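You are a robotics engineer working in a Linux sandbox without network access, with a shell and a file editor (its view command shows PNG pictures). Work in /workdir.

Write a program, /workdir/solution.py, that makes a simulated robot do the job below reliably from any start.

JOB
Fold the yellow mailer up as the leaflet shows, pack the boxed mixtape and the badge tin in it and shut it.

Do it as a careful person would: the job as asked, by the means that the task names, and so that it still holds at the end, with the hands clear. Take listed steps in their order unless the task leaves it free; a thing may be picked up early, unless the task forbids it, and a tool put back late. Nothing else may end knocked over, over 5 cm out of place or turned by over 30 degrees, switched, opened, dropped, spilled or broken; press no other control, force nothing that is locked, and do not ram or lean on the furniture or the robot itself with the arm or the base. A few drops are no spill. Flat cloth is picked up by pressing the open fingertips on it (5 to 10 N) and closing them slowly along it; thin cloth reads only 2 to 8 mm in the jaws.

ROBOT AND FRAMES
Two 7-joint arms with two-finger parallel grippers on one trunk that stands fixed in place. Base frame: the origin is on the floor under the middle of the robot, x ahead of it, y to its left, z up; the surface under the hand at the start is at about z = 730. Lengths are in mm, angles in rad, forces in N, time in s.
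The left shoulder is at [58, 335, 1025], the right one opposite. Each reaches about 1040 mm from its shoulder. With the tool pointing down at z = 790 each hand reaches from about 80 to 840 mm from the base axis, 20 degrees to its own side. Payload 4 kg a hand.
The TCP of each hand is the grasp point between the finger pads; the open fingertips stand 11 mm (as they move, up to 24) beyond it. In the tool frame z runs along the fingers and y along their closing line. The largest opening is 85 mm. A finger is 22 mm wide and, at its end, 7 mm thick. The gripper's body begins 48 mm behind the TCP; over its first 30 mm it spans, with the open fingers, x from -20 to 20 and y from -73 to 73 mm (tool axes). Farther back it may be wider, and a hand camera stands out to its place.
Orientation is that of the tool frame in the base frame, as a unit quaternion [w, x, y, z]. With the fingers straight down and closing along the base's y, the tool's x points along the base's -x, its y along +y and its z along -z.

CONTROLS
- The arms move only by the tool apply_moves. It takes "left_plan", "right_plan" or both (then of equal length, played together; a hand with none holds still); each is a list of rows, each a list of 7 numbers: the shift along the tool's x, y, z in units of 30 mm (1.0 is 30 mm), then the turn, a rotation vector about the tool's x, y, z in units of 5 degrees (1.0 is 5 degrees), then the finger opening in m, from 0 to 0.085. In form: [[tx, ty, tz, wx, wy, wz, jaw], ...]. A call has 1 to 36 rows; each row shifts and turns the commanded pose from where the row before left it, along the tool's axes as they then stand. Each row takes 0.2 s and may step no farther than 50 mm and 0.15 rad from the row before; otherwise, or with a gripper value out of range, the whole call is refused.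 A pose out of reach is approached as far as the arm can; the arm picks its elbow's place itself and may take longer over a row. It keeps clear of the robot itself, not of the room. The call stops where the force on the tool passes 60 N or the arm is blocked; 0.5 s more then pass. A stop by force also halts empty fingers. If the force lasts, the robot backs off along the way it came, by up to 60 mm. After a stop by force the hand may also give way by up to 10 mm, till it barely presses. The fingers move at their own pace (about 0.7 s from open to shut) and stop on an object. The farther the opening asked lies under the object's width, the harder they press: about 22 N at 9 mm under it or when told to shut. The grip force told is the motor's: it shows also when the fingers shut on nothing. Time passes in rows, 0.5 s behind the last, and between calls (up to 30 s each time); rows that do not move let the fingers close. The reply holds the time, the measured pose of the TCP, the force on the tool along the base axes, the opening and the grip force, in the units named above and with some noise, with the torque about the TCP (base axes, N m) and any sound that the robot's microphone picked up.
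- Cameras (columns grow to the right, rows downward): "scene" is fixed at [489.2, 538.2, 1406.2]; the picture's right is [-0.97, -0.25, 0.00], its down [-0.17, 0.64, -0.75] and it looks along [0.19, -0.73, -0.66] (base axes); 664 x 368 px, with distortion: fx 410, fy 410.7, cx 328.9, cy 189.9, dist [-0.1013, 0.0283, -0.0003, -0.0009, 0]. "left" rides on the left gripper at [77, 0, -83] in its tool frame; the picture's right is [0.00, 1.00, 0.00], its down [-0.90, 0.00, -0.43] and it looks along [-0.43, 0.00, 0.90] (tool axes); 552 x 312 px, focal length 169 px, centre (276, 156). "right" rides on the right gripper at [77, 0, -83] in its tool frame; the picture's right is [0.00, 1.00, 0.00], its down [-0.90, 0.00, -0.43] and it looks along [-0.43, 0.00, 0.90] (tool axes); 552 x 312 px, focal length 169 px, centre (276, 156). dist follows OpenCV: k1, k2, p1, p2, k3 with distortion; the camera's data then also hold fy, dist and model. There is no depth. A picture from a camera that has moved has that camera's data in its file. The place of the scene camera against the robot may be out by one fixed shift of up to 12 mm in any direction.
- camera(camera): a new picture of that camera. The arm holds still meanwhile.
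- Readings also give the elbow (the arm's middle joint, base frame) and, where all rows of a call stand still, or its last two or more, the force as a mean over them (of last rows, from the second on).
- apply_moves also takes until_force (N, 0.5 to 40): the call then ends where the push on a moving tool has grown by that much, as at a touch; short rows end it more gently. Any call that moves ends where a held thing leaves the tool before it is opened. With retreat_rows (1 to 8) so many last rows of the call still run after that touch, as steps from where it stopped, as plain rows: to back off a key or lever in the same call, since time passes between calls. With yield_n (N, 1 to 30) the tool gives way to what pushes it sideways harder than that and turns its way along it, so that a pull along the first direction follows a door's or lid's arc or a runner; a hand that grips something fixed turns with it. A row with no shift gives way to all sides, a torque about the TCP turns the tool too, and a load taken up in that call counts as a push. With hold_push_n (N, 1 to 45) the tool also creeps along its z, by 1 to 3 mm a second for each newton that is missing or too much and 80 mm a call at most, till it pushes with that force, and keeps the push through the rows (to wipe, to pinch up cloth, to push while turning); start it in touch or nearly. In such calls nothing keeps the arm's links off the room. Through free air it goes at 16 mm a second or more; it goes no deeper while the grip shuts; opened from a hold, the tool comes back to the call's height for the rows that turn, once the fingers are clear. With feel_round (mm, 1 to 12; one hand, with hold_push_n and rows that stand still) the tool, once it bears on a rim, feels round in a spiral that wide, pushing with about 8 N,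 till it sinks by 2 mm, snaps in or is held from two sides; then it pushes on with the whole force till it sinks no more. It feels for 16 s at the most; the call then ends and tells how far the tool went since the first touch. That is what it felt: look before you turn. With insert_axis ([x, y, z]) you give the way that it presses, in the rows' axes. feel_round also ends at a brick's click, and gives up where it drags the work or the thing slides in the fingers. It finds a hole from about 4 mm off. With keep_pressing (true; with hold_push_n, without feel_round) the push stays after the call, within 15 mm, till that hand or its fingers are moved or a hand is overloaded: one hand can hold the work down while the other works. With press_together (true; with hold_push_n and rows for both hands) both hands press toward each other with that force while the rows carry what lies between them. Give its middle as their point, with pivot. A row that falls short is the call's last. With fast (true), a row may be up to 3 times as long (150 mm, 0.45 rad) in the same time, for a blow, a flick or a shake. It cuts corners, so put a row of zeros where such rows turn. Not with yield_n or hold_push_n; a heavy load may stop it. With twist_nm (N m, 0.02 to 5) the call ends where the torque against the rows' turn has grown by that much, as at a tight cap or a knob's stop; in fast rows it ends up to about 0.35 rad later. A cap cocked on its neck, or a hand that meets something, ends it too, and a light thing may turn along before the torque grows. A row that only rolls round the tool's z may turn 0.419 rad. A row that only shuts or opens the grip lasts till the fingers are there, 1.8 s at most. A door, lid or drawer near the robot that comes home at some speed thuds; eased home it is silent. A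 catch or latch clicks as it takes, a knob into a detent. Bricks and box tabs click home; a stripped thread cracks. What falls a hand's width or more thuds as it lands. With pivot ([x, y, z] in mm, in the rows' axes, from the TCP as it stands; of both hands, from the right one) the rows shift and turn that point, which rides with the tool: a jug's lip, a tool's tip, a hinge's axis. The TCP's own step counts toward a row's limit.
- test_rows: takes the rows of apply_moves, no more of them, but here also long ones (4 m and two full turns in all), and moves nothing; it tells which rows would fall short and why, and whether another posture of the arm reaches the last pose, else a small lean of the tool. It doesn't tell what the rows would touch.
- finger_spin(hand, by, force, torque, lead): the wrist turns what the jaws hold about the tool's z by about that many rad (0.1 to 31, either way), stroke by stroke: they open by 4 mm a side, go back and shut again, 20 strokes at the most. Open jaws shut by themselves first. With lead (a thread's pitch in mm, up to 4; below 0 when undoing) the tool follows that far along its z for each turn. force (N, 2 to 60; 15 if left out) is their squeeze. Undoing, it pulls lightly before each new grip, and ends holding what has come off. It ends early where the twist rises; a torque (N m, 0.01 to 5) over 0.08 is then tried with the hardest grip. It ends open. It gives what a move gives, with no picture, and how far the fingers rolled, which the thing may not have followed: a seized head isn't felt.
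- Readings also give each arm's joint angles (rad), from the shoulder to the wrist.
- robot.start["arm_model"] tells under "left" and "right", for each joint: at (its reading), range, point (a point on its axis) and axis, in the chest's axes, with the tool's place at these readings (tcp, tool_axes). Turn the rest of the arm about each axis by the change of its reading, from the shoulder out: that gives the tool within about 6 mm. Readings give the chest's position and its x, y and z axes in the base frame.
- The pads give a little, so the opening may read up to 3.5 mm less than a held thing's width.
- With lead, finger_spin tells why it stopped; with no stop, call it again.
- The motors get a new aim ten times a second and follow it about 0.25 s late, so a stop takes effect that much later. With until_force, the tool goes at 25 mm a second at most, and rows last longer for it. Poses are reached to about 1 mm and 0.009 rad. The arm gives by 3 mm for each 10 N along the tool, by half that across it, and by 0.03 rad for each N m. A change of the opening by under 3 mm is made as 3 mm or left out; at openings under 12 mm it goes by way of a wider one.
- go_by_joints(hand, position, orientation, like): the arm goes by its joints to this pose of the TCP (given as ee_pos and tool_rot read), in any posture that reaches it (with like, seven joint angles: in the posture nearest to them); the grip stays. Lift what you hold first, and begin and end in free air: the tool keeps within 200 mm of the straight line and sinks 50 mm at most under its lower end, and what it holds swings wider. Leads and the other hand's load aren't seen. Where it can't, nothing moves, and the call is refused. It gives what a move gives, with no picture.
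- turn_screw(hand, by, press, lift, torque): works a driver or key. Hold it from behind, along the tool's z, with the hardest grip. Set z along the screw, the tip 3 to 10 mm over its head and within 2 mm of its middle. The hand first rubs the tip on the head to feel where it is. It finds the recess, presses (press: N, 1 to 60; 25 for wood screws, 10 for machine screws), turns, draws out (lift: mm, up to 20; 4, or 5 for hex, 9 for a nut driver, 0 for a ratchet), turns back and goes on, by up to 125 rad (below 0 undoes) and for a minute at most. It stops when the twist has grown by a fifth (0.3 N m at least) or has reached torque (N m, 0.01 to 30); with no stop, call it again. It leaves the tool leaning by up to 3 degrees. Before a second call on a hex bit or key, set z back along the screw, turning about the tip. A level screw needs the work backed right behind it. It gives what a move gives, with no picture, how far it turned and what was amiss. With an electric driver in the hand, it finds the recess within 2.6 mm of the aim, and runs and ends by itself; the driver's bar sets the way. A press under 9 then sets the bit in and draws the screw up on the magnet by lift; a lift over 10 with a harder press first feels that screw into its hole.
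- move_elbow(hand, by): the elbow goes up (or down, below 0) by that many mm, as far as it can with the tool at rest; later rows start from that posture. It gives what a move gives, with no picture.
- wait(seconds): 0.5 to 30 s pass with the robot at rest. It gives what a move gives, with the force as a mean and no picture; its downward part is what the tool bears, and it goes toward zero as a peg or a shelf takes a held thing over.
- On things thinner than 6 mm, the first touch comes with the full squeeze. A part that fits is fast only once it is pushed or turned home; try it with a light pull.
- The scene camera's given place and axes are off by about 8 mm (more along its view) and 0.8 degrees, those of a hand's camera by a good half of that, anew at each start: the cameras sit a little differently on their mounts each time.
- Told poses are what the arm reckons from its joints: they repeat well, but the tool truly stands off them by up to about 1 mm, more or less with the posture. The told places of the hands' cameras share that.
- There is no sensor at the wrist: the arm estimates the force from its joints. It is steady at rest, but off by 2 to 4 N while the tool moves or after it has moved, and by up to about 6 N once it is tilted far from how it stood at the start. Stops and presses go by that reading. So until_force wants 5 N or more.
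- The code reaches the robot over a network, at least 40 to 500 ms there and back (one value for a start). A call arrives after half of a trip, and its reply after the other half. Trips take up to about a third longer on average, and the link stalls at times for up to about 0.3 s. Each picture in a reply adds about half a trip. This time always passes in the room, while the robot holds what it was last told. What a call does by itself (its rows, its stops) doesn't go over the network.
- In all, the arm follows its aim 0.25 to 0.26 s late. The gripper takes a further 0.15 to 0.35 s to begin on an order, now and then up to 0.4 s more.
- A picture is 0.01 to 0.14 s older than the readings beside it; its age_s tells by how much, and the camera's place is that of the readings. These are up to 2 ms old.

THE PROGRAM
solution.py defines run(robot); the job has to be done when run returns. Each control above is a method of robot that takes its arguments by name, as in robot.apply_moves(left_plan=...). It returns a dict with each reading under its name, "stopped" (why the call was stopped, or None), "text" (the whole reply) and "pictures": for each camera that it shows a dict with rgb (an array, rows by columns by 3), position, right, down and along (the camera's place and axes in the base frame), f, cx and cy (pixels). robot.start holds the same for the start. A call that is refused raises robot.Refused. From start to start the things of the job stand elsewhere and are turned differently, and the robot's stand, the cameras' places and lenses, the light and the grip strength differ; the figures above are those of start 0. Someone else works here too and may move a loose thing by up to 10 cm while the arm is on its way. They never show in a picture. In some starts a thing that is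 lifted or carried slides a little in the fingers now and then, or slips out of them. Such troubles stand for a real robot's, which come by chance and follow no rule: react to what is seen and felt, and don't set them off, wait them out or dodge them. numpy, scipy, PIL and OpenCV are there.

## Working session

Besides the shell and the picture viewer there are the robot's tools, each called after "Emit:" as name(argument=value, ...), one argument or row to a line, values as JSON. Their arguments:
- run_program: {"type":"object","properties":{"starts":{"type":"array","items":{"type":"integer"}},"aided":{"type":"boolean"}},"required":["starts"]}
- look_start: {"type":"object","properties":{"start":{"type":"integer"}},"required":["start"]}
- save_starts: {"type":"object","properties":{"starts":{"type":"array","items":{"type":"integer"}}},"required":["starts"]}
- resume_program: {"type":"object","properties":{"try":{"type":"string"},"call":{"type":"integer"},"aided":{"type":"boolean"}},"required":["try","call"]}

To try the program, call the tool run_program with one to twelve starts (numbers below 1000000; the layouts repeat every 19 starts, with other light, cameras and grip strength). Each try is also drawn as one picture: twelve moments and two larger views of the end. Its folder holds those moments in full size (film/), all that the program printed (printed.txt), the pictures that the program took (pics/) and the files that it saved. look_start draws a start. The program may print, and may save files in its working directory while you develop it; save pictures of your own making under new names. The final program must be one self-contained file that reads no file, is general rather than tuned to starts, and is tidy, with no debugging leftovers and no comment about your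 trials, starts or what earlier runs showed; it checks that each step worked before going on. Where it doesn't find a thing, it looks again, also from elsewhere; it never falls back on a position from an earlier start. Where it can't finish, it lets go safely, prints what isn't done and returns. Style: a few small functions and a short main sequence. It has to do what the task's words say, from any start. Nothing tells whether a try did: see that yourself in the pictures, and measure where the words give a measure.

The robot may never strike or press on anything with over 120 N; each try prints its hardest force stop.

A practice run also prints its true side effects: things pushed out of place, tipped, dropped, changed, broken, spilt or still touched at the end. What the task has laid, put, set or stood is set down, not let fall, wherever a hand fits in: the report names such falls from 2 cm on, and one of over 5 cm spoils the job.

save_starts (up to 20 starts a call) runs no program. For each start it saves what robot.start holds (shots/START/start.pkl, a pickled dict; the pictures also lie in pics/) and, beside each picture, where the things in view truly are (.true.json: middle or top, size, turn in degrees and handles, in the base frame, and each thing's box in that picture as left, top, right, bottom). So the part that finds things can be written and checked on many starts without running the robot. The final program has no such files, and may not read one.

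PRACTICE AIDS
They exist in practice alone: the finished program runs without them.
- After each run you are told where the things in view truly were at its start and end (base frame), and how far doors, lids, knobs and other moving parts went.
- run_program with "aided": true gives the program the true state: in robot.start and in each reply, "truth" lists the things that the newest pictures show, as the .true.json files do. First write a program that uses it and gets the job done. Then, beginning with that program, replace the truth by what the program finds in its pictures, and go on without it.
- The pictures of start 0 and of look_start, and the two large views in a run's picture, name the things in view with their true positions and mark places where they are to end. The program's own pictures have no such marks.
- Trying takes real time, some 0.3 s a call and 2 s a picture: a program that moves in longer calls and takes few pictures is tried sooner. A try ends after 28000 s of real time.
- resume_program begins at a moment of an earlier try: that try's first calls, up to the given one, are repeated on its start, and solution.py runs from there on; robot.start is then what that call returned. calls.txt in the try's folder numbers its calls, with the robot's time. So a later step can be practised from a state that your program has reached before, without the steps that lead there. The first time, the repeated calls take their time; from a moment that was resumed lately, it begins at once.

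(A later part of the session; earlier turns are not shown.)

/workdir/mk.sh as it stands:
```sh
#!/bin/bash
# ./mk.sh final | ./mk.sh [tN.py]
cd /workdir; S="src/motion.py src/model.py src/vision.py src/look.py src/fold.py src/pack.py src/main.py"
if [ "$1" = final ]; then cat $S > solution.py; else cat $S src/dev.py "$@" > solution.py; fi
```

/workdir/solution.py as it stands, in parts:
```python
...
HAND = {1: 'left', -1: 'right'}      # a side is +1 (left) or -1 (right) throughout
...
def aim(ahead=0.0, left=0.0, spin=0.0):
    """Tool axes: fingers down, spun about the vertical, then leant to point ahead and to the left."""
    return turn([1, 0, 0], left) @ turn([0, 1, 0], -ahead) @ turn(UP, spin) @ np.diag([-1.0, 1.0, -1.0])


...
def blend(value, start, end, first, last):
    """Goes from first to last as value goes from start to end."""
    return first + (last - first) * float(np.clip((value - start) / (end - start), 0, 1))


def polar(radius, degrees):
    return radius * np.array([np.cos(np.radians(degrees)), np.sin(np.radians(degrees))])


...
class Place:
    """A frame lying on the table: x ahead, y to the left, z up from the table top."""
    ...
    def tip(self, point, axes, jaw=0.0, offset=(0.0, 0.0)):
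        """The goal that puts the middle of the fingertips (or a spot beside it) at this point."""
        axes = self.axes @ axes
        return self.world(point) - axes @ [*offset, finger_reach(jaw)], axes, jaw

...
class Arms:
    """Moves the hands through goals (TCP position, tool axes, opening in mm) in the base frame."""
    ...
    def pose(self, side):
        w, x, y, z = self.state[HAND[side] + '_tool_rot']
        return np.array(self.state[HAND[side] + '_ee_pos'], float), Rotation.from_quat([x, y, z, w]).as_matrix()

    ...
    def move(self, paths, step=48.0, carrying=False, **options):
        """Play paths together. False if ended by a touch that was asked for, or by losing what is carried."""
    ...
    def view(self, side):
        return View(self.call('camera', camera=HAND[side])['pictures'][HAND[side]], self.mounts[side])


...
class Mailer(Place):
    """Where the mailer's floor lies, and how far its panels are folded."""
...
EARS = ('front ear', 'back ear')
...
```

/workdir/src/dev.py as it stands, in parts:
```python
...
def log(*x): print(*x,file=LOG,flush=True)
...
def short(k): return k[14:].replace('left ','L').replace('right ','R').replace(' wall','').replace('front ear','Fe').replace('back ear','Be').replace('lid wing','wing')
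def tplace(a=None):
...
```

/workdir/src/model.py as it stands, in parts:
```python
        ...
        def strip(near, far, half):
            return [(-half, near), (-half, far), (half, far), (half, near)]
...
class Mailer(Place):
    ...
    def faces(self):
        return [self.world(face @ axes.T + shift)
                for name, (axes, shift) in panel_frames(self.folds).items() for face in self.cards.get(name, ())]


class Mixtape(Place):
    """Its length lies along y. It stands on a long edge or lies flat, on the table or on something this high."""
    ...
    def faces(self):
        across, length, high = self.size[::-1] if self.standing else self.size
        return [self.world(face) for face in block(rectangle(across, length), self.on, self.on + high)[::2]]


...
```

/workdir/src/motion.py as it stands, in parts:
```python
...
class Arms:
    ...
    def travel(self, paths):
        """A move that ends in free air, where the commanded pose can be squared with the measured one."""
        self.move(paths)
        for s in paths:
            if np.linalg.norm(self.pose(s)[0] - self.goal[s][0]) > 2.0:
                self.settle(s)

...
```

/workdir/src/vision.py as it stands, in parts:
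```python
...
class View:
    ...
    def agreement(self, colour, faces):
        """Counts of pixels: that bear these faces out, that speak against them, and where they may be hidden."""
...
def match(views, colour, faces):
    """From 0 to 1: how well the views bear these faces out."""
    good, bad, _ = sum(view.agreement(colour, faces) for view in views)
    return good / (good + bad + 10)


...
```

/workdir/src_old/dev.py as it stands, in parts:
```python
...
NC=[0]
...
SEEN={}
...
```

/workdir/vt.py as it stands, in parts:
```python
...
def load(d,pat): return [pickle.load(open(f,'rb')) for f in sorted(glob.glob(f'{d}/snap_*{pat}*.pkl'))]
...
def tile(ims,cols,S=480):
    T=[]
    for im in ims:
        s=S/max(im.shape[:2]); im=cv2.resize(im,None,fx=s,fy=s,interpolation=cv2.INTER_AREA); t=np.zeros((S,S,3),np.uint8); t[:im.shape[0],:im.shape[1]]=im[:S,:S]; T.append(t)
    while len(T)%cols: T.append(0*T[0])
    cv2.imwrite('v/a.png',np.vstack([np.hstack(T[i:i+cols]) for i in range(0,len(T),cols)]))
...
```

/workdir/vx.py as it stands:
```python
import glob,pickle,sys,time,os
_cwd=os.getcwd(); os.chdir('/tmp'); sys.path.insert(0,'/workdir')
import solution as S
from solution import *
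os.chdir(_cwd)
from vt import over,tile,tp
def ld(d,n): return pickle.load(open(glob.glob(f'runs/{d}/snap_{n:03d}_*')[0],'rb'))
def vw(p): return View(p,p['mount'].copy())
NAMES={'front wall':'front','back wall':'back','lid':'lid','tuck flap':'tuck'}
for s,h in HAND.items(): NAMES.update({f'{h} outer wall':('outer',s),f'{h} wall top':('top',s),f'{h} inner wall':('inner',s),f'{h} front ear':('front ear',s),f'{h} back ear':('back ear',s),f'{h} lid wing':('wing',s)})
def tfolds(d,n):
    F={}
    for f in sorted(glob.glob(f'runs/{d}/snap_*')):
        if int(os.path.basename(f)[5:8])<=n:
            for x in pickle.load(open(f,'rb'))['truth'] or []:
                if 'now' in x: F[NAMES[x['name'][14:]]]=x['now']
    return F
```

```bash
cd /workdir; cat > lg.sh <<'E'
#!/bin/bash
# lg.sh run from to
awk -v a=$2 -v b=$3 '$1>=a && $1<=b' runs/$1/log.txt | sed -e 's/stopped in row \([0-9]*\) ([a-z]* hand): the force on the tool changed.*/TOUCH r\1/' -e 's/np.int64//g' -e 's/  */ /g' -e 's/<[a-z_]*//' | cut -c1-200
E
chmod +x lg.sh; ./lg.sh 044_start18 42 71; echo; ./lg.sh 044_start9 50 137; echo;  ./lg.sh 044_start1 0 200 | grep -E "BOX|THING"; ./lg.sh 044_start1 140 152
```

```text
42 87s inspect l z205 w0.0 F[-2 0 -2] r z12 w0.0 F[-6 -4 28] 
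43 BOX inspect [511.3 0.3 -3.2] moved [-1.5 -0.1 -3.2] m0.978 err [0.3 1.3 0.1] {'back': 87, 'LBe': -24, 'Lwing': 9}
44 91s fold_front_wall l z131 w0.0 F[-1 0 -1] r z12 w0.0 F[-4 -4 27] 
45 93s fold_front_wall l z130 w0.0 F[-3 1 -1] r z18 w0.0 F[-1 2 0] 
46 95s fold_front_wall l z16 w0.0 F[-3 0 -1] r z-28 w0.0 F[-1 0 0] 
47 96s fold_front_wall l z7 w0.0 F[-2 0 0] r z-28 w0.0 F[-1 0 1] TOUCH r4
48 98s fold_front_wall l z7 w0.0 F[-9 6 31] r z-28 w0.0 F[-1 0 1] 
49 102s fold_front_wall l z7 w0.0 F[-5 2 30] r z22 w0.0 F[-14 -4 24] 
50 106s fold_front_wall l z7 w0.0 F[-5 2 30] r z15 w0.0 F[-3 0 10] 
51 110s fold_front_wall l z7 w0.0 F[-5 2 31] r z91 w0.0 F[ 0 -1 -1] 
52 113s inspect l z7 w0.0 F[-5 2 31] r z205 w0.0 F[1 1 0] 
53 BOX inspect [515.4 -4.6 -0.8] moved [ 4.1 -4.9 2.4] m0.994 err [-0.8 -1. -0.3] {'back': 84, 'front': 90, 'LFe': -34, 'RBe': -26}
54 119s fold_ears l z7 w0.0 F[-5 2 31] r z11 w0.0 F[ 3 -1 1] 
55 122s fold_ears l z7 w0.0 F[-5 2 31] r z20 w0.0 F[ 0 -1 0] 
56 126s fold_ears l z7 w0.0 F[-4 2 31] r z10 w0.0 F[-1 1 2] 
57 128s fold_ears l z7 w0.0 F[-5 2 31] r z21 w0.0 F[3 0 2] 
58 131s inspect l z7 w0.0 F[-4 1 30] r z205 w0.0 F[ 2 -1 1] 
59 BOX inspect [516.3 -5.4 -0.9] moved [ 0.8 -0.8 -0. ] m0.979 err [-0.1 -1.9 -0.1] {'front': 84, 'RBe': 86, 'RFe': 89}
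60 139s straighten_walls l z7 w0.0 F[-4 1 32] r z80 w0.0 F[1 0 1] 
61 143s straighten_walls l z7 w0.0 F[-4 0 32] r z200 w0.0 F[ 2 -1 3] 
62 145s inspect l z7 w0.0 F[-3 1 32] r z204 w0.0 F[0 0 1] 
63 BOX inspect [516.4 -5.1 -1.1] moved [ 0.1 0.4 -0.2] m0.989 err [-0. -1.5 -0.3] {'back': 87, 'front': 90, 'Lwing': -2}
64 148s raise_side l z7 w0.0 F[-3 1 32] r z-19 w0.0 F[2 0 1] 
65 150s raise_side l z7 w0.0 F[-3 0 31] r z81 w0.0 F[ 2 -3 0] 
66 156s fold_side_wall l z7 w0.0 F[-3 0 31] r z18 w19.2 F[2 4 4] 
67 158s fold_side_wall l z7 w0.0 F[-3 1 32] r z63 w23.9 F[ 0 -1 -1] 
68 160s fold_side_wall l z7 w0.0 F[-2 0 31] r z80 w0.0 F[0 0 1] 
69 163s inspect l z7 w0.0 F[-2 1 32] r z204 w0.0 F[ 1 -1 1] 
70 BOX inspect [516.7 -5.3 -1. ] moved [ 0.3 -0.2 0.1] m0.995 err [ 0. -1.5 -0.3] {('outer', -1): (50), ('inner', -1): (-13)} 
71 165s stand_clear l z3 w11.7 F[-2 4 27] r z205 w0.0 F[2 0 2] 

50 118s fold_front_wall l z7 w0.0 F[-2 3 32] r z14 w0.0 F[-2 0 10] 
51 122s fold_front_wall l z7 w0.0 F[-2 4 33] r z91 w0.0 F[2 0 1] 
52 125s inspect l z7 w0.0 F[-2 4 33] r z205 w0.0 F[2 4 1] 
53 BOX inspect [512. -5. -0.9] moved [ 4.4 -2.9 2.2] m0.994 err [-0.6 -0.2 -0.1] {'back': 84, 'front': 90, 'LFe': -36, 'RBe': -25}
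54 132s fold_ears l z6 w0.0 F[-2 4 32] r z10 w0.0 F[2 2 2] 
55 134s fold_ears l z6 w0.0 F[-2 3 32] r z20 w0.0 F[1 2 2] 
56 139s fold_ears l z6 w0.0 F[-1 3 32] r z10 w0.0 F[1 2 1] 
57 141s fold_ears l z6 w0.0 F[-2 4 33] r z20 w0.0 F[1 3 2] 
58 144s inspect l z6 w0.0 F[-1 4 32] r z205 w0.0 F[3 3 2] 
59 BOX inspect [512.3 -5.6 -0.8] moved [ 0.4 -0.6 0.1] m0.969 err [-0.3 -0.6 0.1] {'back': 82, 'front': 86, 'RBe': 87, 'RFe': 91}
60 153s straighten_walls l z6 w0.0 F[-1 4 32] r z80 w0.0 F[0 4 2] 
61 157s straighten_walls l z6 w0.0 F[-1 2 32] r z199 w0.0 F[1 3 3] 
62 159s inspect l z7 w0.0 F[-1 2 32] r z204 w0.0 F[2 2 2] 
63 BOX inspect [512.6 -5.4 -1. ] moved [ 0.3 0.2 -0.3] m0.990 err [-0. -0.3 -0.1] {'back': 88, 'front': 91, 'Lwing': -2}
64 162s raise_side l z6 w0.0 F[-1 2 32] r z-19 w0.0 F[2 3 3] 
65 165s raise_side l z7 w0.0 F[-1 2 32] r z81 w0.0 F[2 2 3] 
66 172s fold_side_wall l z7 w0.0 F[-1 2 31] r z17 w9.2 F[-1 -1 11] 
67 174s fold_side_wall l z7 w0.0 F[-1 2 32] r z64 w24.0 F[1 2 0] 
68 176s fold_side_wall l z7 w0.0 F[ 0 2 31] r z52 w0.0 F[-6 -2 32] [('heard', 'click, click')]
69 177s fold_side_wall l z6 w0.0 F[-1 2 32] r z80 w0.0 F[1 1 0] 
70 180s inspect l z7 w0.0 F[ 0 2 32] r z205 w0.0 F[2 3 2] 
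71 BOX inspect [512.7 -5.6 -1. ] moved [ 0.1 -0.2 0. ] m0.989 err [-0.5 -0.3 -0.5] {'Rinner': 87}
72 183s leave_floor l z60 w0.0 F[ 2 0 -2] r z205 w0.0 F[2 3 2] 
73 188s hold_floor l z60 w0.0 F[ 1 -1 -2] r z13 w0.0 F[2 1 0] 
74 190s hold_floor l z60 w0.0 F[ 1 0 -2] r z6 w0.0 F[1 0 3] TOUCH r4
75 192s hold_floor l z61 w0.0 F[ 1 0 -2] r z5 w0.0 F[-7 -6 31] 
76 196s inspect l z205 w0.0 F[1 0 0] r z5 w0.0 F[-5 -6 31] 
77 BOX inspect [512.9 -3.9 -0.7] moved [0.2 1.7 0.3] m0.990 err [-0.3 -0.3 -0.1] {'Router': 89, 'Rwall top': 92}
78 202s fold_ears l z10 w0.0 F[2 0 0] r z5 w0.0 F[-5 -5 30] 
79 204s fold_ears l z20 w0.0 F[ 1 1 -1] r z5 w0.0 F[-5 -5 31] 
80 208s fold_ears l z10 w0.0 F[-1 2 -2] r z5 w0.0 F[-4 -5 30] 
81 210s fold_ears l z20 w0.0 F[ 1 0 -1] r z5 w0.0 F[-4 -5 30] 
82 214s inspect l z205 w0.0 F[ 0 0 -1] r z5 w0.0 F[-4 -5 31] 
83 BOX inspect [514.2 -3. -0.6] moved [1.3 0.9 0.1] m0.998 err [-0.1 -0.3 0.2] {'LBe': 88, 'LFe': 90}
84 217s raise_side l z-19 w0.0 F[ 0 1 -1] r z5 w0.0 F[-4 -4 30] 
85 220s raise_side l z81 w0.0 F[ 1 2 -2] r z5 w0.0 F[-3 -4 29] 
86 226s fold_side_wall l z17 w9.5 F[-1 2 8] r z5 w0.0 F[-2 -3 29] 
87 228s fold_side_wall l z64 w24.0 F[ 2 1 -1] r z5 w0.0 F[-2 -3 29] 
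88 230s fold_side_wall l z52 w0.0 F[-5 4 30] r z5 w0.0 F[-1 -2 29] [('heard', 'click, click')]
89 231s fold_side_wall l z80 w0.0 F[ 0 -1 -1] r z5 w0.0 F[-2 -3 30] stopped in row 1 (left hand): the held thing left the tool; the commanded pose is now the measured one 
90 234s inspect l z205 w0.0 F[ 1 0 -2] r z5 w0.0 F[-2 -3 30] 
91 BOX inspect [515.2 -1.8 -0.9] moved [ 1. 1.2 -0.3] m1.000 err [-0.5 -0.6 0.1] {'Linner': 87, 'Lwall top': 92}
92 238s leave_floor l z205 w0.0 F[ 1 0 -2] r z60 w0.0 F[2 1 2] 
93 242s inspect l z206 w0.0 F[ 1 -1 -2] r z205 w0.0 F[1 3 1] 
95 BOX inspect [515. -1.5 -1. ] moved [-0.1 0.3 -0.2] m0.999 err [-0.3 -0.1 -0.2] {'Louter': 89}
96 247s grip_lid l z192 w70.0 F[ 1 0 -1] r z205 w0.0 F[1 3 1] 
97 249s grip_lid l z137 w2.8 F[0 0 0] r z205 w0.0 F[0 3 1] 
98 251s slide_tray l z137 w2.8 F[ 0 0 -2] r z205 w0.0 F[0 3 1] 
99 254s leave_lid l z217 w0.0 F[ 0 -1 -1] r z205 w0.0 F[0 3 1] 
100 256s inspect l z205 w0.0 F[ 2 -1 -2] r z205 w0.0 F[0 3 1] 
102 BOX inspect [556.2 -0.5 0.4] moved [-0.3 -0.5 0.2] m0.983 err [-1.4 -0.1 0.1] 
103 260s hold_wall l z206 w0.0 F[ 3 -1 -2] r z73 w50.0 F[0 5 3] 
104 262s hold_wall l z205 w0.0 F[ 3 -1 -2] r z63 w50.0 F[1 4 5] TOUCH r5
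105 264s hold_wall l z206 w0.0 F[ 2 -1 -2] r z63 w50.5 F[-1 1 36] 
106 265s inspect l z205 w0.0 F[ 2 -1 -1] r z62 w50.5 F[-1 1 36] 
107 BOX inspect [556.4 -0.6 0.3] moved [ 0.2 -0.1 -0.1] m0.990 err [-1.2 -0.2 0. ] {'RBe': 90}
108 268s find l z220 w84.8 F[2 0 0] r z63 w50.5 F[ 0 2 36] 
109 THING find mixtape (array([666.8, 385.1, 1.3]), False, '0.99') ('true', [667.0, 386.0, 738.0], 2.0, 180)
110 271s approach l z104 w84.8 F[ 1 -1 -2] r z62 w50.5 F[ 2 3 36] 
111 THING approach mixtape (array([667.3, 384.6, 3.1]), False, '1.00') ('true', [667.0, 386.0, 738.0], 2.0, 180)
112 273s approach l z37 w84.8 F[ 1 0 -3] r z62 w50.5 F[ 1 3 36] 
113 THING approach mixtape (array([712.5, 345.7, 3.8]), False, '0.98') ('true', [712.0, 347.0, 738.0], 2.0, 180)
114 276s find l z199 w84.8 F[2 1 0] r z62 w50.5 F[ 1 3 36] 
115 277s find l z220 w84.8 F[ 1 1 -1] r z62 w50.5 F[ 0 2 36] 
116 THING find mixtape (array([712.8, 344.6, 1.7]), False, '0.99') ('true', [712.0, 347.0, 738.0], 2.0, 180)
117 280s approach l z103 w84.8 F[1 0 0] r z62 w50.5 F[ 1 3 35] 
118 THING approach mixtape (array([712. , 345.2, 3. ]), False, '1.00') ('true', [712.0, 347.0, 738.0], 2.0, 180)
119 282s approach l z37 w84.8 F[ 0 -1 0] r z62 w50.5 F[ 1 3 35] 
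120 THING approach mixtape (array([711.4, 344.5, 1.8]), False, '0.99') ('true', [712.0, 347.0, 738.0], 2.0, 180)
121 285s close_on l z13 w84.8 F[ 1 -1 0] r z62 w50.5 F[ 0 3 35] 
122 288s close_on l z8 w68.8 F[1 0 1] r z62 w50.5 F[ 1 3 35] 
123 289s close_on l z21 w68.8 F[ 1 -2 -2] r z62 w50.5 F[ 1 3 36] 
124 293s put_in l z56 w68.8 F[ 1 0 -3] r z62 w50.5 F[ 1 4 35] 
125 296s put_in l z21 w68.8 F[-2 -1 2] r z63 w50.0 F[ 1 4 35] 
126 298s put_in l z22 w73.5 F[ 1 -2 -2] r z62 w50.0 F[ 1 4 36] 
127 300s put_in l z116 w74.8 F[ 1 0 -1] r z62 w50.0 F[ 1 4 35] 
128 302s inspect l z205 w0.0 F[1 0 0] r z62 w50.0 F[ 1 2 36] 
129 BOX inspect [556.3 0.2 0.5] moved [-0.1 0.8 0.3] m1.000 err [-1. -0.1 0. ] 
130 305s packed l z214 w0.0 F[ 1 -1 -1] r z62 w50.5 F[ 1 4 35] 
131 THING packed mixtape None ('true', [561.0, 31.0, 741.0], 1.0, 180)
132 307s find l z220 w85.2 F[ 0 0 -1] r z62 w50.5 F[ 1 4 35] 
133 THING find mixtape None ('true', [561.0, 31.0, 741.0], 1.0, 180)
134 310s find l z300 w0.0 F[ 1 1 -2] r z62 w50.5 F[ 1 4 35] 
135 THING find mixtape (array([561.4, 52. , 0.4]), False, '0.96') ('true', [561.0, 31.0, 741.0], 1.0, 180)
136 314s approach l z124 w85.2 F[ 0 -1 0] r z62 w50.5 F[1 6 4] stopped in row 8 (left hand): the force on the tool passed its limit at 60 N (the readings are from after the stop); the commanded pose i
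137 315s stand_clear l z124 w85.2 F[ 0 -2 0] r z62 w50.5 F[0 6 4] 

8 THING run mixtape (array([861.7, 166.1, -3.1]), True, '1.00') ('true', [864.0, 165.0, 764.0], -5.0, 90)
11 THING approach mixtape (array([863.5, 165. , -6.7]), True, '0.99') ('true', [864.0, 165.0, 764.0], -5.0, 90)
13 THING approach mixtape (array([861.3, 165.4, -4.2]), True, '0.98') ('true', [864.0, 165.0, 764.0], -5.0, 90)
23 THING find mixtape (array([673. , 381.4, 2.2]), False, '0.99') ('true', [672.0, 381.0, 738.0], 2.0, 180)
23 THING run badge tin (array([ 658.4, -254.5, 0. ]), False, '0.98') ('true', [657.0, -257.0, 740.0], -11.0, 0)
26 BOX slide_blank [622.2 19. -15. ] moved [-1.5 -0.5 -0.4] m0.978 err [-0.4 0.7 -0.1] 
32 BOX inspect [515.3 1.5 -0.1] moved [-1.2 1.5 -0.3] m0.996 err [-0.1 1.5 0.1] 
43 BOX inspect [512.5 0.5 -2.8] moved [-2.8 -1. -2.7] m0.947 err [0.9 1.9 0.2] {'back': 88, 'LBe': -23, 'Lwing': 8}
53 BOX inspect [518. -4.3 -0.8] moved [ 5.5 -4.8 2. ] m0.996 err [ 0.8 0.3 -0.2] {'back': 85, 'front': 88, 'LFe': -28, 'RBe': -25}
59 BOX inspect [518. -4. -1.] moved [-0. 0.3 -0.3] m0.956 err [ 0.7 0.5 -0.5] {'back': 80, 'front': 83, 'RBe': 91, 'RFe': 88}
63 BOX inspect [518.6 -4. -1. ] moved [0.6 0. 0. ] m0.984 err [ 0.9 0.6 -0.3] {'back': 88, 'front': 89, 'Lwing': -2}
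71 BOX inspect [518.8 -4. -0.9] moved [ 0.2 -0. 0.1] m0.984 err [ 1.1 0.6 -0.4] {'Rinner': 87}
77 BOX inspect [517.2 -1.1 0. ] moved [-1.7 2.9 1. ] m0.980 err [-0. 1.5 0.5] {'Router': 89, 'Rwall top': 92}
83 BOX inspect [518.2 -0.1 0. ] moved [ 1. 0.9 -0. ] m0.998 err [0.5 1.6 0.4] {'LBe': 87, 'LFe': 90}
91 BOX inspect [521.5 2. 0.1] moved [3.3 2.1 0.1] m0.980 err [1.8 1.4 0.5] {'Linner': 87, 'Lwall top': 92}
95 BOX inspect [520.1 1.7 -0.1] moved [-1.4 -0.3 -0.2] m0.982 err [0.7 1.3 0.1] {'Louter': 89}
102 BOX inspect [558.5 0. 1. ] moved [-0.9 0. 0.7] m0.975 err [-0.6 1.4 0.4] 
107 BOX inspect [557.9 0.6 0.8] moved [-0.6 0.6 -0.2] m0.919 err [-0.7 2.1 0.1] 
109 THING find mixtape (array([672.8, 380.7, 1.8]), False, '0.99') ('true', [672.0, 381.0, 738.0], 2.0, 180)
111 THING approach mixtape (array([671.5, 380.9, 2.1]), False, '1.00') ('true', [672.0, 381.0, 738.0], 2.0, 180)
113 THING approach mixtape (array([644.6, 336.8, 2.1]), False, '0.92') ('true', [640.0, 335.0, 738.0], 2.0, 180)
116 THING find mixtape (array([641.6, 336.1, 1.7]), False, '0.99') ('true', [640.0, 335.0, 738.0], 2.0, 180)
118 THING approach mixtape (array([639.2, 335.1, 2.1]), False, '1.00') ('true', [640.0, 335.0, 738.0], 2.0, 180)
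120 THING approach mixtape (array([638.4, 334.7, 2.2]), False, '0.94') ('true', [640.0, 335.0, 738.0], 2.0, 180)
129 BOX inspect [557.7 0.9 1.3] moved [-0.2 0.3 0.5] m0.927 err [-0.6 1.9 0.3] 
131 THING packed mixtape None ('true', [561.0, 30.0, 741.0], 1.0, 180)
133 THING find mixtape None ('true', [561.0, 30.0, 741.0], 1.0, 180)
135 THING find mixtape (array([563.8, 55.5, 2.4]), False, '0.97') ('true', [561.0, 30.0, 741.0], 1.0, 180)
137 THING approach mixtape (array([583.6, 16.3, -7. ]), False, '1.00') ('true', [581.0, 16.0, 741.0], -7.0, 180)
140 THING find mixtape None ('true', [566.0, 20.0, 741.0], -1.0, 180)
142 THING find mixtape (array([567.7, 48.9, 80. ]), False, '0.95') ('true', [566.0, 20.0, 741.0], -1.0, 180)
144 THING approach mixtape (array([569.1, 21.2, -1.7]), False, '1.00') ('true', [566.0, 20.0, 741.0], -1.0, 180)
147 THING find mixtape None ('true', [566.0, 20.0, 741.0], -1.0, 180)
149 THING find mixtape (array([569.8, 48.8, -2.9]), False, '0.95') ('true', [566.0, 20.0, 741.0], -1.0, 180)
140 THING find mixtape None ('true', [566.0, 20.0, 741.0], -1.0, 180)
141 308s find l z300 w0.0 F[2 1 0] r z61 w49.1 F[ 4 -3 35] 
142 THING find mixtape (array([567.7, 48.9, 80. ]), False, '0.95') ('true', [566.0, 20.0, 741.0], -1.0, 180)
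143 313s approach l z103 w85.2 F[0 1 0] r z61 w49.1 F[ 4 -2 35] 
144 THING approach mixtape (array([569.1, 21.2, -1.7]), False, '1.00') ('true', [566.0, 20.0, 741.0], -1.0, 180)
145 315s find l z198 w85.2 F[1 1 0] r z61 w49.1 F[ 4 -3 36] 
146 320s find l z221 w85.2 F[ 1 0 -1] r z61 w49.1 F[ 3 -3 36] 
147 THING find mixtape None ('true', [566.0, 20.0, 741.0], -1.0, 180)
148 322s find l z300 w0.0 F[1 0 0] r z61 w49.1 F[ 4 -4 36] 
149 THING find mixtape (array([569.8, 48.8, -2.9]), False, '0.95') ('true', [566.0, 20.0, 741.0], -1.0, 180)
150 325s approach l z133 w85.7 F[-1 0 4] r z60 w49.6 F[ -2 -14 36] stopped in row 8 (left hand): the arm was blocked; the commanded pose is now the measured one 
151 326s stand_clear l z133 w85.2 F[-1 1 4] r z60 w49.6 F[ -3 -14 36] 
152 328s stand_clear l z217 w85.2 F[0 1 1] r z60 w49.6 F[ -2 -13 36] 
```

```bash
cd /workdir && cat > /tmp/a.py <<'E'
import sys; sys.path.insert(0,'/workdir')
from vx import *
ims=[]
for d,n in (('044_start9',131),('044_start9',129),('044_start1',135),('044_start18',70)):
    p=ld(d,n); v=vw(p); im=cv2.resize(np.array(p['rgb'])[:,120:432,::-1],None,fx=2,fy=2,interpolation=cv2.INTER_CUBIC); ims.append(im)
    t=[x for x in p['truth'] if 'mixtape' in x['name']]
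    if t: t=t[0]; T=Mixtape(*t['centre'][:2],t['yaw']+90,False,3); print(v.agreement('pink',T.faces()))
tile(ims,2,624)
E
python /tmp/a.py; cat mont.py; ls runs/044_start18/film
```

```text
[   0    0 1995]
[1256    0  704]
[320   0 559]
[0 0 0]
import sys
from PIL import Image, ImageDraw
def mont(files,out='v/a.png',cols=2,scale=1.0):
    ims=[Image.open(f).convert('RGB') for f in files]
    ims=[i.resize((int(i.width*scale),int(i.height*scale)),Image.LANCZOS) for i in ims]
    W=max(i.width for i in ims);H=max(i.height for i in ims)
    rows=(len(ims)+cols-1)//cols
    m=Image.new('RGB',(W*cols,H*rows))
    for k,(i,f) in enumerate(zip(ims,files)):
        m.paste(i,((k%cols)*W,(k//cols)*H)); ImageDraw.Draw(m).text(((k%cols)*W+3,(k//cols)*H+3),f.split('/')[-1][:-4],fill=(255,0,255))
    m.save('/workdir/'+out)
if __name__=='__main__':
    mont(sys.argv[3:],cols=int(sys.argv[1]),scale=float(sys.argv[2]))
00_0s.png
01_22s.png
02_35s.png
03_47s.png
04_57s.png
05_71s.png
06_91s.png
07_102s.png
08_119s.png
09_139s.png
10_156s.png
11_175s.png
```

View /workdir/v/a.png

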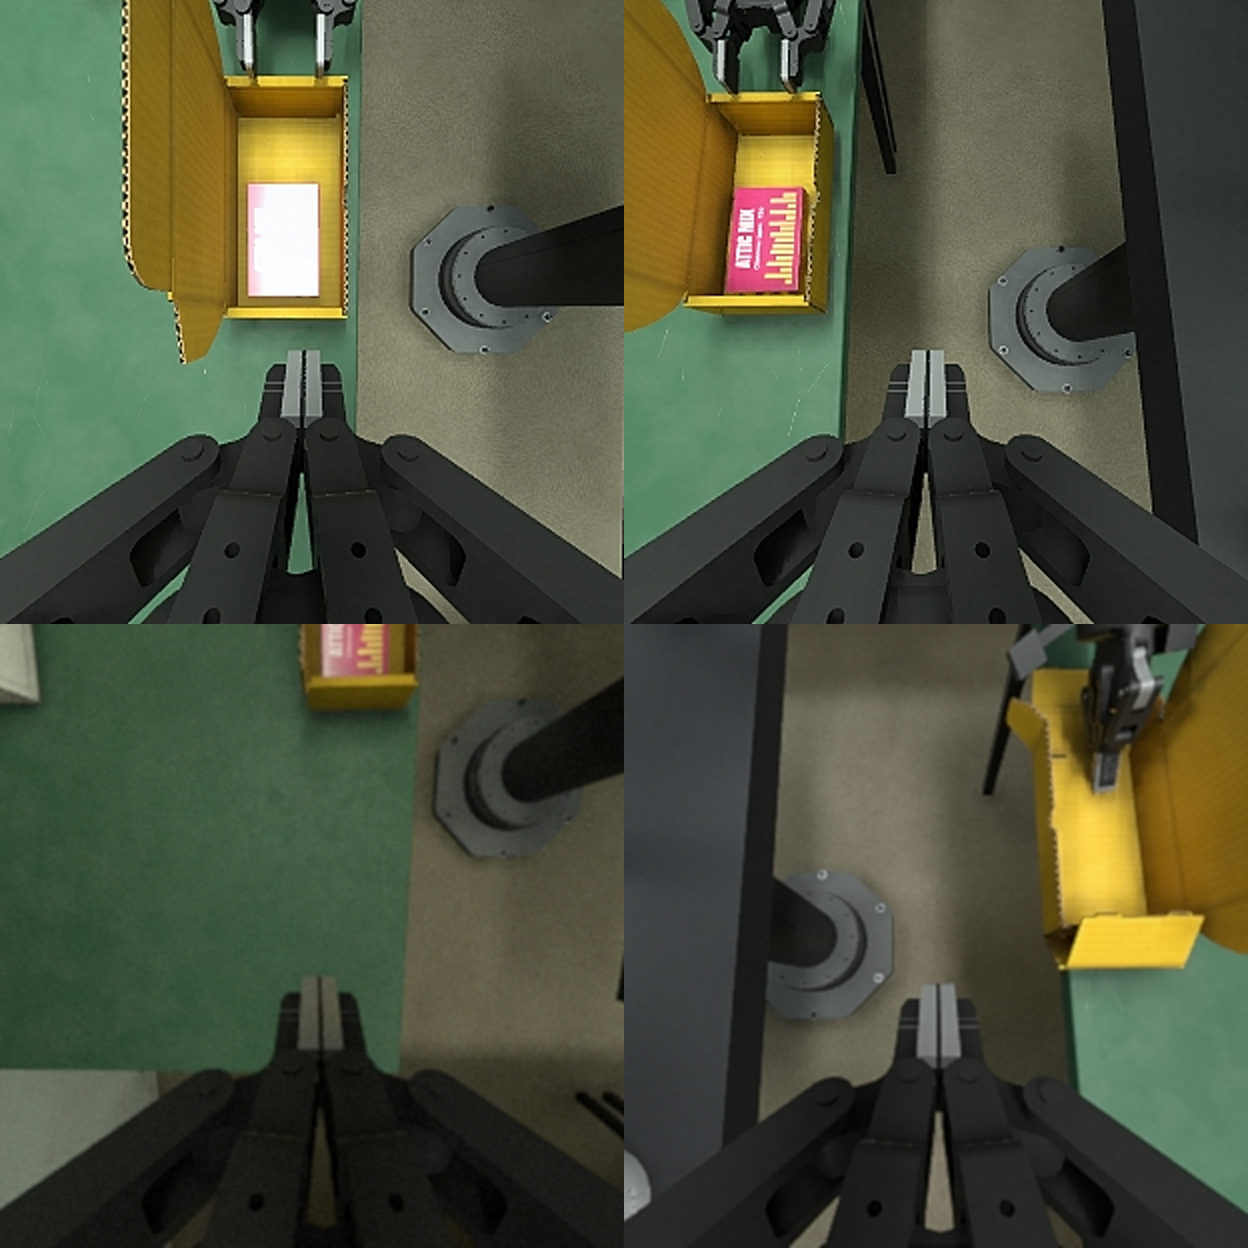

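```bash
cd /workdir && cat > /tmp/a.py <<'E'
import sys; sys.path.insert(0,'/workdir')
from vx import *
import collections
R=collections.defaultdict(list)
for f in sorted(glob.glob('runs/04[234]*/snap_*.pkl')):
    p=pickle.load(open(f,'rb')); im=np.array(p['rgb']).astype(int); least=im.min(2)
    R[f.split('/')[1]].append(((least>235).sum(),(least>248).sum()))
for k,v in R.items(): v=np.array(v); print(k,len(v),'max',v.max(0),'n>300',(v>300).sum(0))
E
python /tmp/a.py; python mont.py 2 1.0 runs/044_start18/film/10_156s.png runs/044_start18/film/11_175s.png; grep -n "" runs/044_start18/calls.txt | sed -n 63,68p | cut -c1-200
```

```text
042_start20 6 max [5081 3053] n>300 [5 2]
042_start22 6 max [10515  7241] n>300 [4 3]
042_start24 6 max [10809  8988] n>300 [3 3]
042_start25 6 max [1 0] n>300 [0 0]
042_start26 6 max [3857   10] n>300 [2 0]
042_start27 6 max [0 0] n>300 [0 0]
042_start29 6 max [3514 1514] n>300 [1 1]
042_start30 6 max [49  0] n>300 [0 0]
042_start31 6 max [0 0] n>300 [0 0]
042_start32 6 max [19 11] n>300 [0 0]
042_start35 6 max [6929 2986] n>300 [5 3]
042_start36 6 max [9 0] n>300 [0 0]
043_start14 16 max [1505  131] n>300 [3 0]
043_start18 16 max [11304  9285] n>300 [5 4]
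043_start4 16 max [9091 4935] n>300 [5 4]
043_start7 16 max [291   9] n>300 [0 0]
044_start1 40 max [347 323] n>300 [1 1]
044_start18 16 max [11120  9129] n>300 [4 4]
044_start9 34 max [6117 3278] n>300 [12  3]
63:63 145.3 s camera
64:64 147.8 s apply_moves
65:65 150.4 s apply_moves
66:66 156.5 s apply_moves
67:67 158.0 s apply_moves
68:68 159.5 s apply_moves
```

View /workdir/v/a.png

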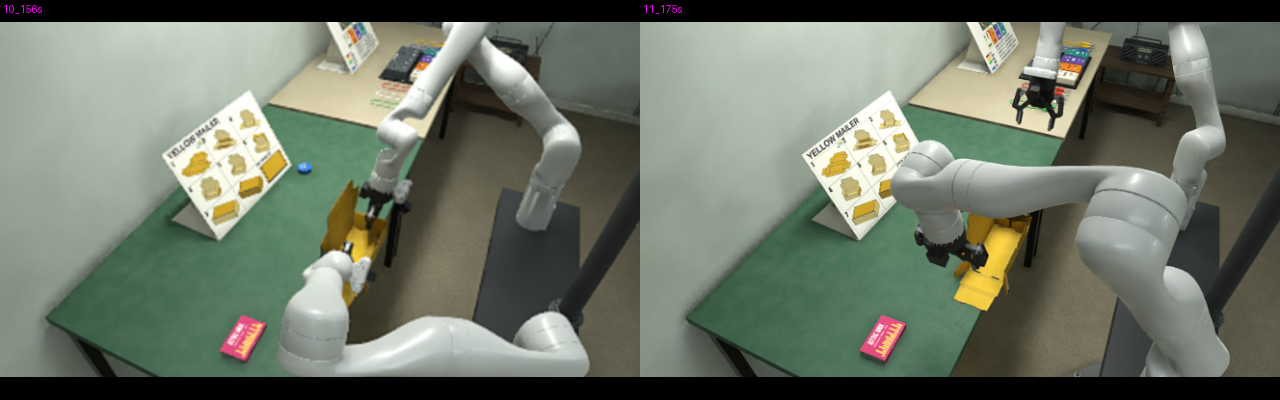

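```bash
cd /workdir && cat >> src/dev.py <<'E'
def frames():
    f=sys._getframe(); d={}
    while f:
        if f.f_code.co_name=='run': d=f.f_locals
        f=f.f_back
    return d
STATES={}
_mv=Arms.move
def _dump(self):
    d=frames(); b,e=d.get('box'),d.get('edge')
    STATES[NC[0]]=dict(goal={s:(g[0].tolist(),g[1].tolist(),float(g[2])) for s,g in self.goal.items()},mounts={s:m.tolist() for s,m in self.mounts.items()},loaded=list(self.loaded),
        box=b and (b.pose.tolist(),{k:float(v) for k,v in b.folds.items()}),edge=e and e.pose.tolist())
    open('states.txt','a').write('%d %r\n'%(NC[0],STATES[NC[0]]))
_c2=Arms.call
def call(self,control,**o):
    _dump(self); return _c2(self,control,**o)
Arms.call=call
def restore(robot,st):
    a=Arms(robot); a.mounts={s:np.array(m) for s,m in st['mounts'].items()}; a.loaded=set(st['loaded'])
    a.goal={s:(np.array(g[0]),np.array(g[1]),g[2]) for s,g in st['goal'].items()} if st.get('goal') else {s:(*a.pose(s),0.0) for s in HAND}
    return a,Mailer(*st['box'][0],st['box'][1]),Place(*st['edge'])
def peek(a,s,tag=''):
    a.view(s); T=SEEN['now']; log('   PEEK',tag,{short(k):round(v['now']) for k,v in sorted(T.items()) if 'now' in v},'yellow mailer' in T and tplace().pose)
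E
cat > rs.py <<'E'
"""rs.py run call testfile : builds solution.py with ST = the state before call+1"""
import sys,os
st=[l.split(' ',1)[1] for l in open(f'runs/{sys.argv[1]}/states.txt') if l.split(' ',1)[0]==sys.argv[2]][-1]
open('/tmp/st.py','w').write('ST='+st); os.system('./mk.sh /tmp/st.py '+sys.argv[3])
E
python - <<'E'
from vx import *
m={1:ld('044_start18',43)['mount'].tolist(),-1:ld('044_start18',63)['mount'].tolist()}
F={'back':88,'front':90,**{(e,1):-20 for e in EARS},**{(e,-1):88 for e in EARS}}
open('/tmp/st.py','w').write('ST=%r\n'%dict(mounts=m,loaded=[],box=([516.4,-5.1,-1.1],F),edge=[488,0,0]))
E
cat > t12.py <<'E'
def run(robot):
    arms,box,edge=restore(robot,ST); side=-1
    jaw, upright = 50, aim(ahead=8)
    def rolling(angle):
        y, z = polar(blend(angle, 180, 230, 38, 35), angle) + polar(2, angle - 90)
        return box.tip((0, side * (blend(angle, 120, 250, 103.2, 96.2) + y), 50.5 + z),
                       aim(left=-side * blend(angle, 135, 225, 42, 0), ahead=8), jaw,
                       (0, -side * (jaw / 2 + blend(angle, 120, 160, 7, 0))))
    def astride(height, opening=0):
        return box.tip((0, side * 99.5, height), upright, opening)
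    arms.move({side: [rolling(a) for a in (85, 85, *range(105, 166, 15))]}); peek(arms,1,165)
    for a in range(180,241,15):
        arms.move({side:[rolling(a)]}); peek(arms,1,a)
    arms.move({side:[astride(14)]*5}); peek(arms,1,'pinch'); peek(arms,-1,'pinch')
E
./mk.sh /tmp/st.py t12.py
```

```text
(no output)
```

Emit:
resume_program(
  try="runs/044_start18",
  call=65,
  aided=true,
)

```text
start 18: the program ran to its end; ended at 164 s after 15 calls; force stops 0; side effects: tape mailer is still touched; tape mailer right side is still touched; tape mailer right inner is still touched; picture: runs/045_start18/film.png
truly, at the start (base frame, mm): yellow mailer middle [628.0, 31.0, 731.0], turned -92.0 degrees; boxed mixtape middle [604.0, 289.0, 764.0], turned -55.0 degrees; yellow mailer inside top [632.0, 31.0, 733.0], turned -92.0 degrees; badge tin middle [822.0, -286.0, 740.0], turned -93.0 degrees; yellow mailer left front ear middle [557.0, 157.0, 731.0], turned to -0.0 degrees (shut 90.0, open 0.0); yellow mailer left wall top middle [634.0, 187.0, 731.0], turned to 0.0 degrees (shut 90.0, open 0.0); yellow mailer left inner wall middle [635.0, 214.0, 731.0], turned to 0.0 degrees (shut 90.0, open 0.0); yellow mailer left outer wall middle [633.0, 159.0, 731.0], turned to 0.0 degrees (shut 90.0, open 0.0); yellow mailer front wall middle [551.0, 34.0, 731.0], turned to 0.0 degrees (shut 90.0, open 0.0); yellow mailer left back ear middle [708.0, 151.0, 731.0], turned to 0.0 degrees (shut 90.0, open 0.0); yellow mailer back wall middle [705.0, 28.0, 731.0], turned to -0.0 degrees (shut 90.0, open 0.0); yellow mailer left lid wing middle [786.0, 135.0, 731.0], turned to 0.0 degrees (shut 90.0, open 0.0); yellow mailer right front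 ear middle [548.0, -88.0, 731.0], turned to -0.0 degrees (shut 90.0, open 0.0)
truly, at the end (base frame, mm): yellow mailer middle [517.0, -4.0, 731.0], turned -91.0 degrees; boxed mixtape middle [669.0, 384.0, 738.0], turned -88.0 degrees; yellow mailer inside top [521.0, -4.0, 733.0], turned -91.0 degrees; badge tin middle [822.0, -286.0, 740.0], turned -93.0 degrees; yellow mailer right wall top middle [516.0, -105.0, 781.0], turned to 83.9 degrees (shut 90.0, open 0.0); yellow mailer right inner wall middle [516.0, -95.0, 758.0], turned to 81.5 degrees (shut 90.0, open 0.0); yellow mailer right outer wall middle [516.0, -108.0, 756.0], turned to 88.6 degrees (shut 90.0, open 0.0); yellow mailer right front ear middle [486.0, -104.0, 755.0], turned to 89.4 degrees (shut 90.0, open 0.0); yellow mailer left outer wall middle [518.0, 124.0, 732.0], turned to 0.1 degrees (shut 90.0, open 0.0); yellow mailer left back ear middle [581.0, 116.0, 754.0], turned to -23.6 degrees (shut 90.0, open 0.0); yellow mailer back wall middle [570.0, -4.0, 756.0], turned to 87.0 degrees (shut 90.0, open 0.0); yellow mailer right lid wing middle [572.0, -114.0, 833.0], turned to 1.1 degrees (shut 90.0, open 0.0); yellow mailer left wall top middle [518.0, 152.0, 732.0], turned to 0.0 degrees (shut 90.0, open 0.0); yellow mailer left front ear middle [453.0, 115.0, 755.0], turned to -34.1 degrees (shut 90.0, open 0.0); yellow mailer front wall middle [464.0, -3.0, 756.0], turned to 89.7 degrees (shut 90.0, open 0.0); yellow mailer left lid wing middle [575.0, 105.0, 833.0], turned to -1.7 degrees (shut 90.0, open 0.0)
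truly, parts that move: yellow mailer left front ear turns from 90 (shut) to 0 (open) degrees: -0 at the start, -67.3 to -0 on the way, -34.1 at the end; yellow mailer left wall top turns from 90 (shut) to 0 (open) degrees: 0 at the start, 0 to 0.1 on the way, 0 at the end; yellow mailer left inner wall turns from 90 (shut) to 0 (open) degrees: 0 at the start, 0 to 0 on the way, 0 at the end; yellow mailer left outer wall turns from 90 (shut) to 0 (open) degrees: 0 at the start, 0 to 0.2 on the way, 0.1 at the end; yellow mailer front wall turns from 90 (shut) to 0 (open) degrees: 0 at the start, -1 to 157.4 on the way, 89.7 at the end; yellow mailer left back ear turns from 90 (shut) to 0 (open) degrees: 0 at the start, -47.8 to 0 on the way, -23.6 at the end; yellow mailer back wall turns from 90 (shut) to 0 (open) degrees: -0 at the start, -0.5 to 152.7 on the way, 87 at the end; yellow mailer left lid wing turns from 90 (shut) to 0 (open) degrees: 0 at the start, -1.8 to 18.7 on the way, -1.7 at the end
```

```bash
cd /workdir && ./lg.sh 045_start18 0 100 | cut -c1-260; grep PEEK runs/045_start18/log.txt | python -c "
import sys,re
for l in sys.stdin: print(l.split('{')[0], re.findall(r\"'(R[a-zA-Z ]*)': (-?\d+)\",l), l.split('}')[1].strip())"; cat > /tmp/a.py <<'E'
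import sys; sys.path.insert(0,'/workdir')
from vx import *
ims=[]
for f in sorted(glob.glob('runs/045_start18/snap*'))[-4:]:
    p=pickle.load(open(f,'rb')); ims.append(np.array(p['rgb'])[:260,146:406,::-1])
tile(ims,2,520)
E
python /tmp/a.py; grep -A3 "right inner" runs/045_start18/pics/*.true.json 2>/dev/null | head
```

```text
1 154s run l z7 w0.0 F[-3 0 32] r z51 w50.4 F[ 0 -3 3] 
3 156s run l z7 w0.0 F[-3 1 32] r z44 w50.4 F[ 2 -1 1] 
5 157s run l z7 w0.0 F[-3 1 32] r z37 w50.4 F[-1 -1 3] 
7 158s run l z7 w0.0 F[-3 0 31] r z32 w50.4 F[-2 -1 6] 
9 160s run l z7 w0.0 F[-3 0 32] r z27 w50.4 F[1 1 2] 
11 161s run l z7 w0.0 F[-3 0 31] r z21 w50.4 F[0 3 1] 
13 163s run l z7 w0.0 F[-3 0 31] r z17 w18.7 F[0 5 6] 
   PEEK 165  [('RBe', '90'), ('RFe', '90'), ('Rinner', '10'), ('Rwing', '1'), ('Router', '90'), ('Rwall top', '65')] [516.6  -3.6  -0.8]
   PEEK 180  [('RBe', '90'), ('RFe', '90'), ('Rinner', '10'), ('Rwing', '1'), ('Router', '90'), ('Rwall top', '80')] [516.6  -3.6  -0.8]
   PEEK 195  [('RBe', '89'), ('RFe', '89'), ('Rinner', '9'), ('Rwing', '1'), ('Router', '89'), ('Rwall top', '95')] [516.6  -3.6  -0.8]
   PEEK 210  [('RBe', '89'), ('RFe', '89'), ('Rinner', '20'), ('Rwing', '1'), ('Router', '88'), ('Rwall top', '98')] [516.8  -3.6  -0.6]
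   PEEK 225  [('RBe', '89'), ('RFe', '89'), ('Rinner', '36'), ('Rwing', '1'), ('Router', '88'), ('Rwall top', '98')] [516.8  -3.6  -0.6]
   PEEK 240  [('RBe', '89'), ('RFe', '89'), ('Rinner', '50'), ('Rwing', '1'), ('Router', '88'), ('Rwall top', '98')] [516.8  -3.8  -0.6]
   PEEK pinch  [('RBe', '89'), ('RFe', '89'), ('Rinner', '81'), ('Rwing', '1'), ('Router', '89'), ('Rwall top', '84')] [516.8  -3.8  -0.6]
   PEEK pinch  [('RBe', '89'), ('RFe', '89'), ('Rinner', '81'), ('Rwing', '1'), ('Router', '89'), ('Rwall top', '84')] [516.8  -3.8  -0.6]
```

View /workdir/v/a.png

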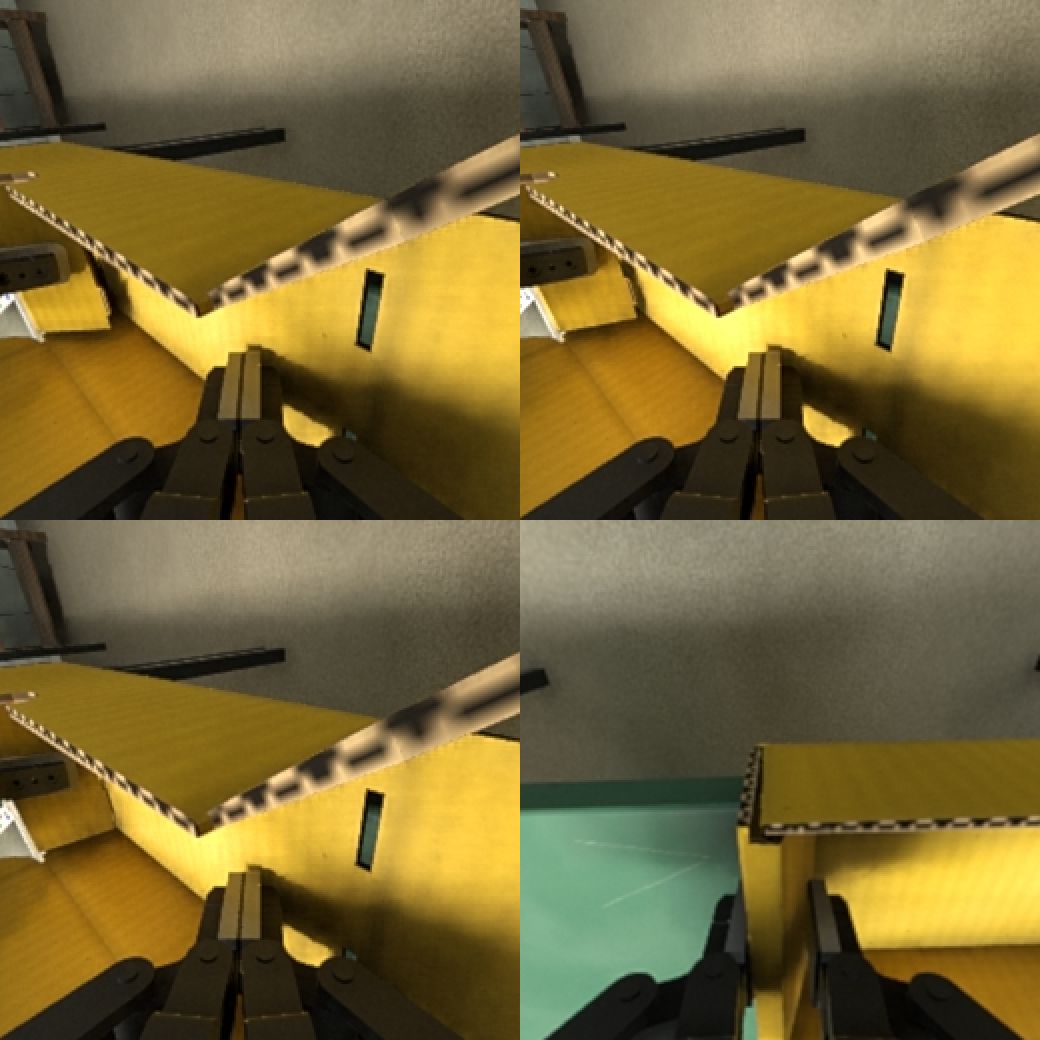

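```bash
cd /workdir && cat > t12.py <<'E'
def run(robot):
    arms,box,edge=restore(robot,ST); side=-1
    jaw, upright = 50, aim(ahead=8)
    def rolling(angle):
        y, z = polar(blend(angle, 180, 230, 38, 35), angle) + polar(2, angle - 90)
        return box.tip((0, side * (blend(angle, 120, 250, 103.2, 96.2) + y), 50.5 + z),
                       aim(left=-side * blend(angle, 135, 225, 42, 0), ahead=8), jaw,
                       (0, -side * (jaw / 2 + blend(angle, 120, 160, 7, 0))))
    def astride(height, opening=0):
        return box.tip((0, side * 99.5, height), upright, opening)
    arms.move({side: [rolling(a) for a in (85, 85, *range(105, 241, 15))]+[astride(14)]*5}); peek(arms,1,'pinch')
    for z in (16,18,20,22):
        arms.move({side:[astride(z)]*2}); peek(arms,1,z)
    arms.travel({side: [astride(22, 24)] * 3 + [astride(64, 24)]}); peek(arms,1,'open')
    arms.move({side: [astride(z) for z in (62, 62, 62, 48, 42, 36, 36)]}); peek(arms,1,'press')
    arms.travel({side: [astride(80)]}); peek(arms,1,'end')
E
./mk.sh /tmp/st.py t12.py; cat > pk.sh <<'E'
#!/bin/bash
python - $1 "$2" <<'P'
import sys,re
for l in open(f'/workdir/runs/{sys.argv[1]}/log.txt'):
    if 'PEEK' in l: print(l.split('{')[0],' '.join(a+':'+b for a,b in re.findall(r"'([a-zA-Z ]*)': (-?\d+)",l) if re.match(sys.argv[2],a)), l.split('}')[1].strip())
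    else: print(re.sub(r' +',' ',re.sub(r'stopped in row (\d+) \(\w+ hand\): the force on the tool changed.*',r'TOUCH\1',l.rstrip()))[:200])
P
E
chmod +x pk.sh
```

```text
(no output)
```

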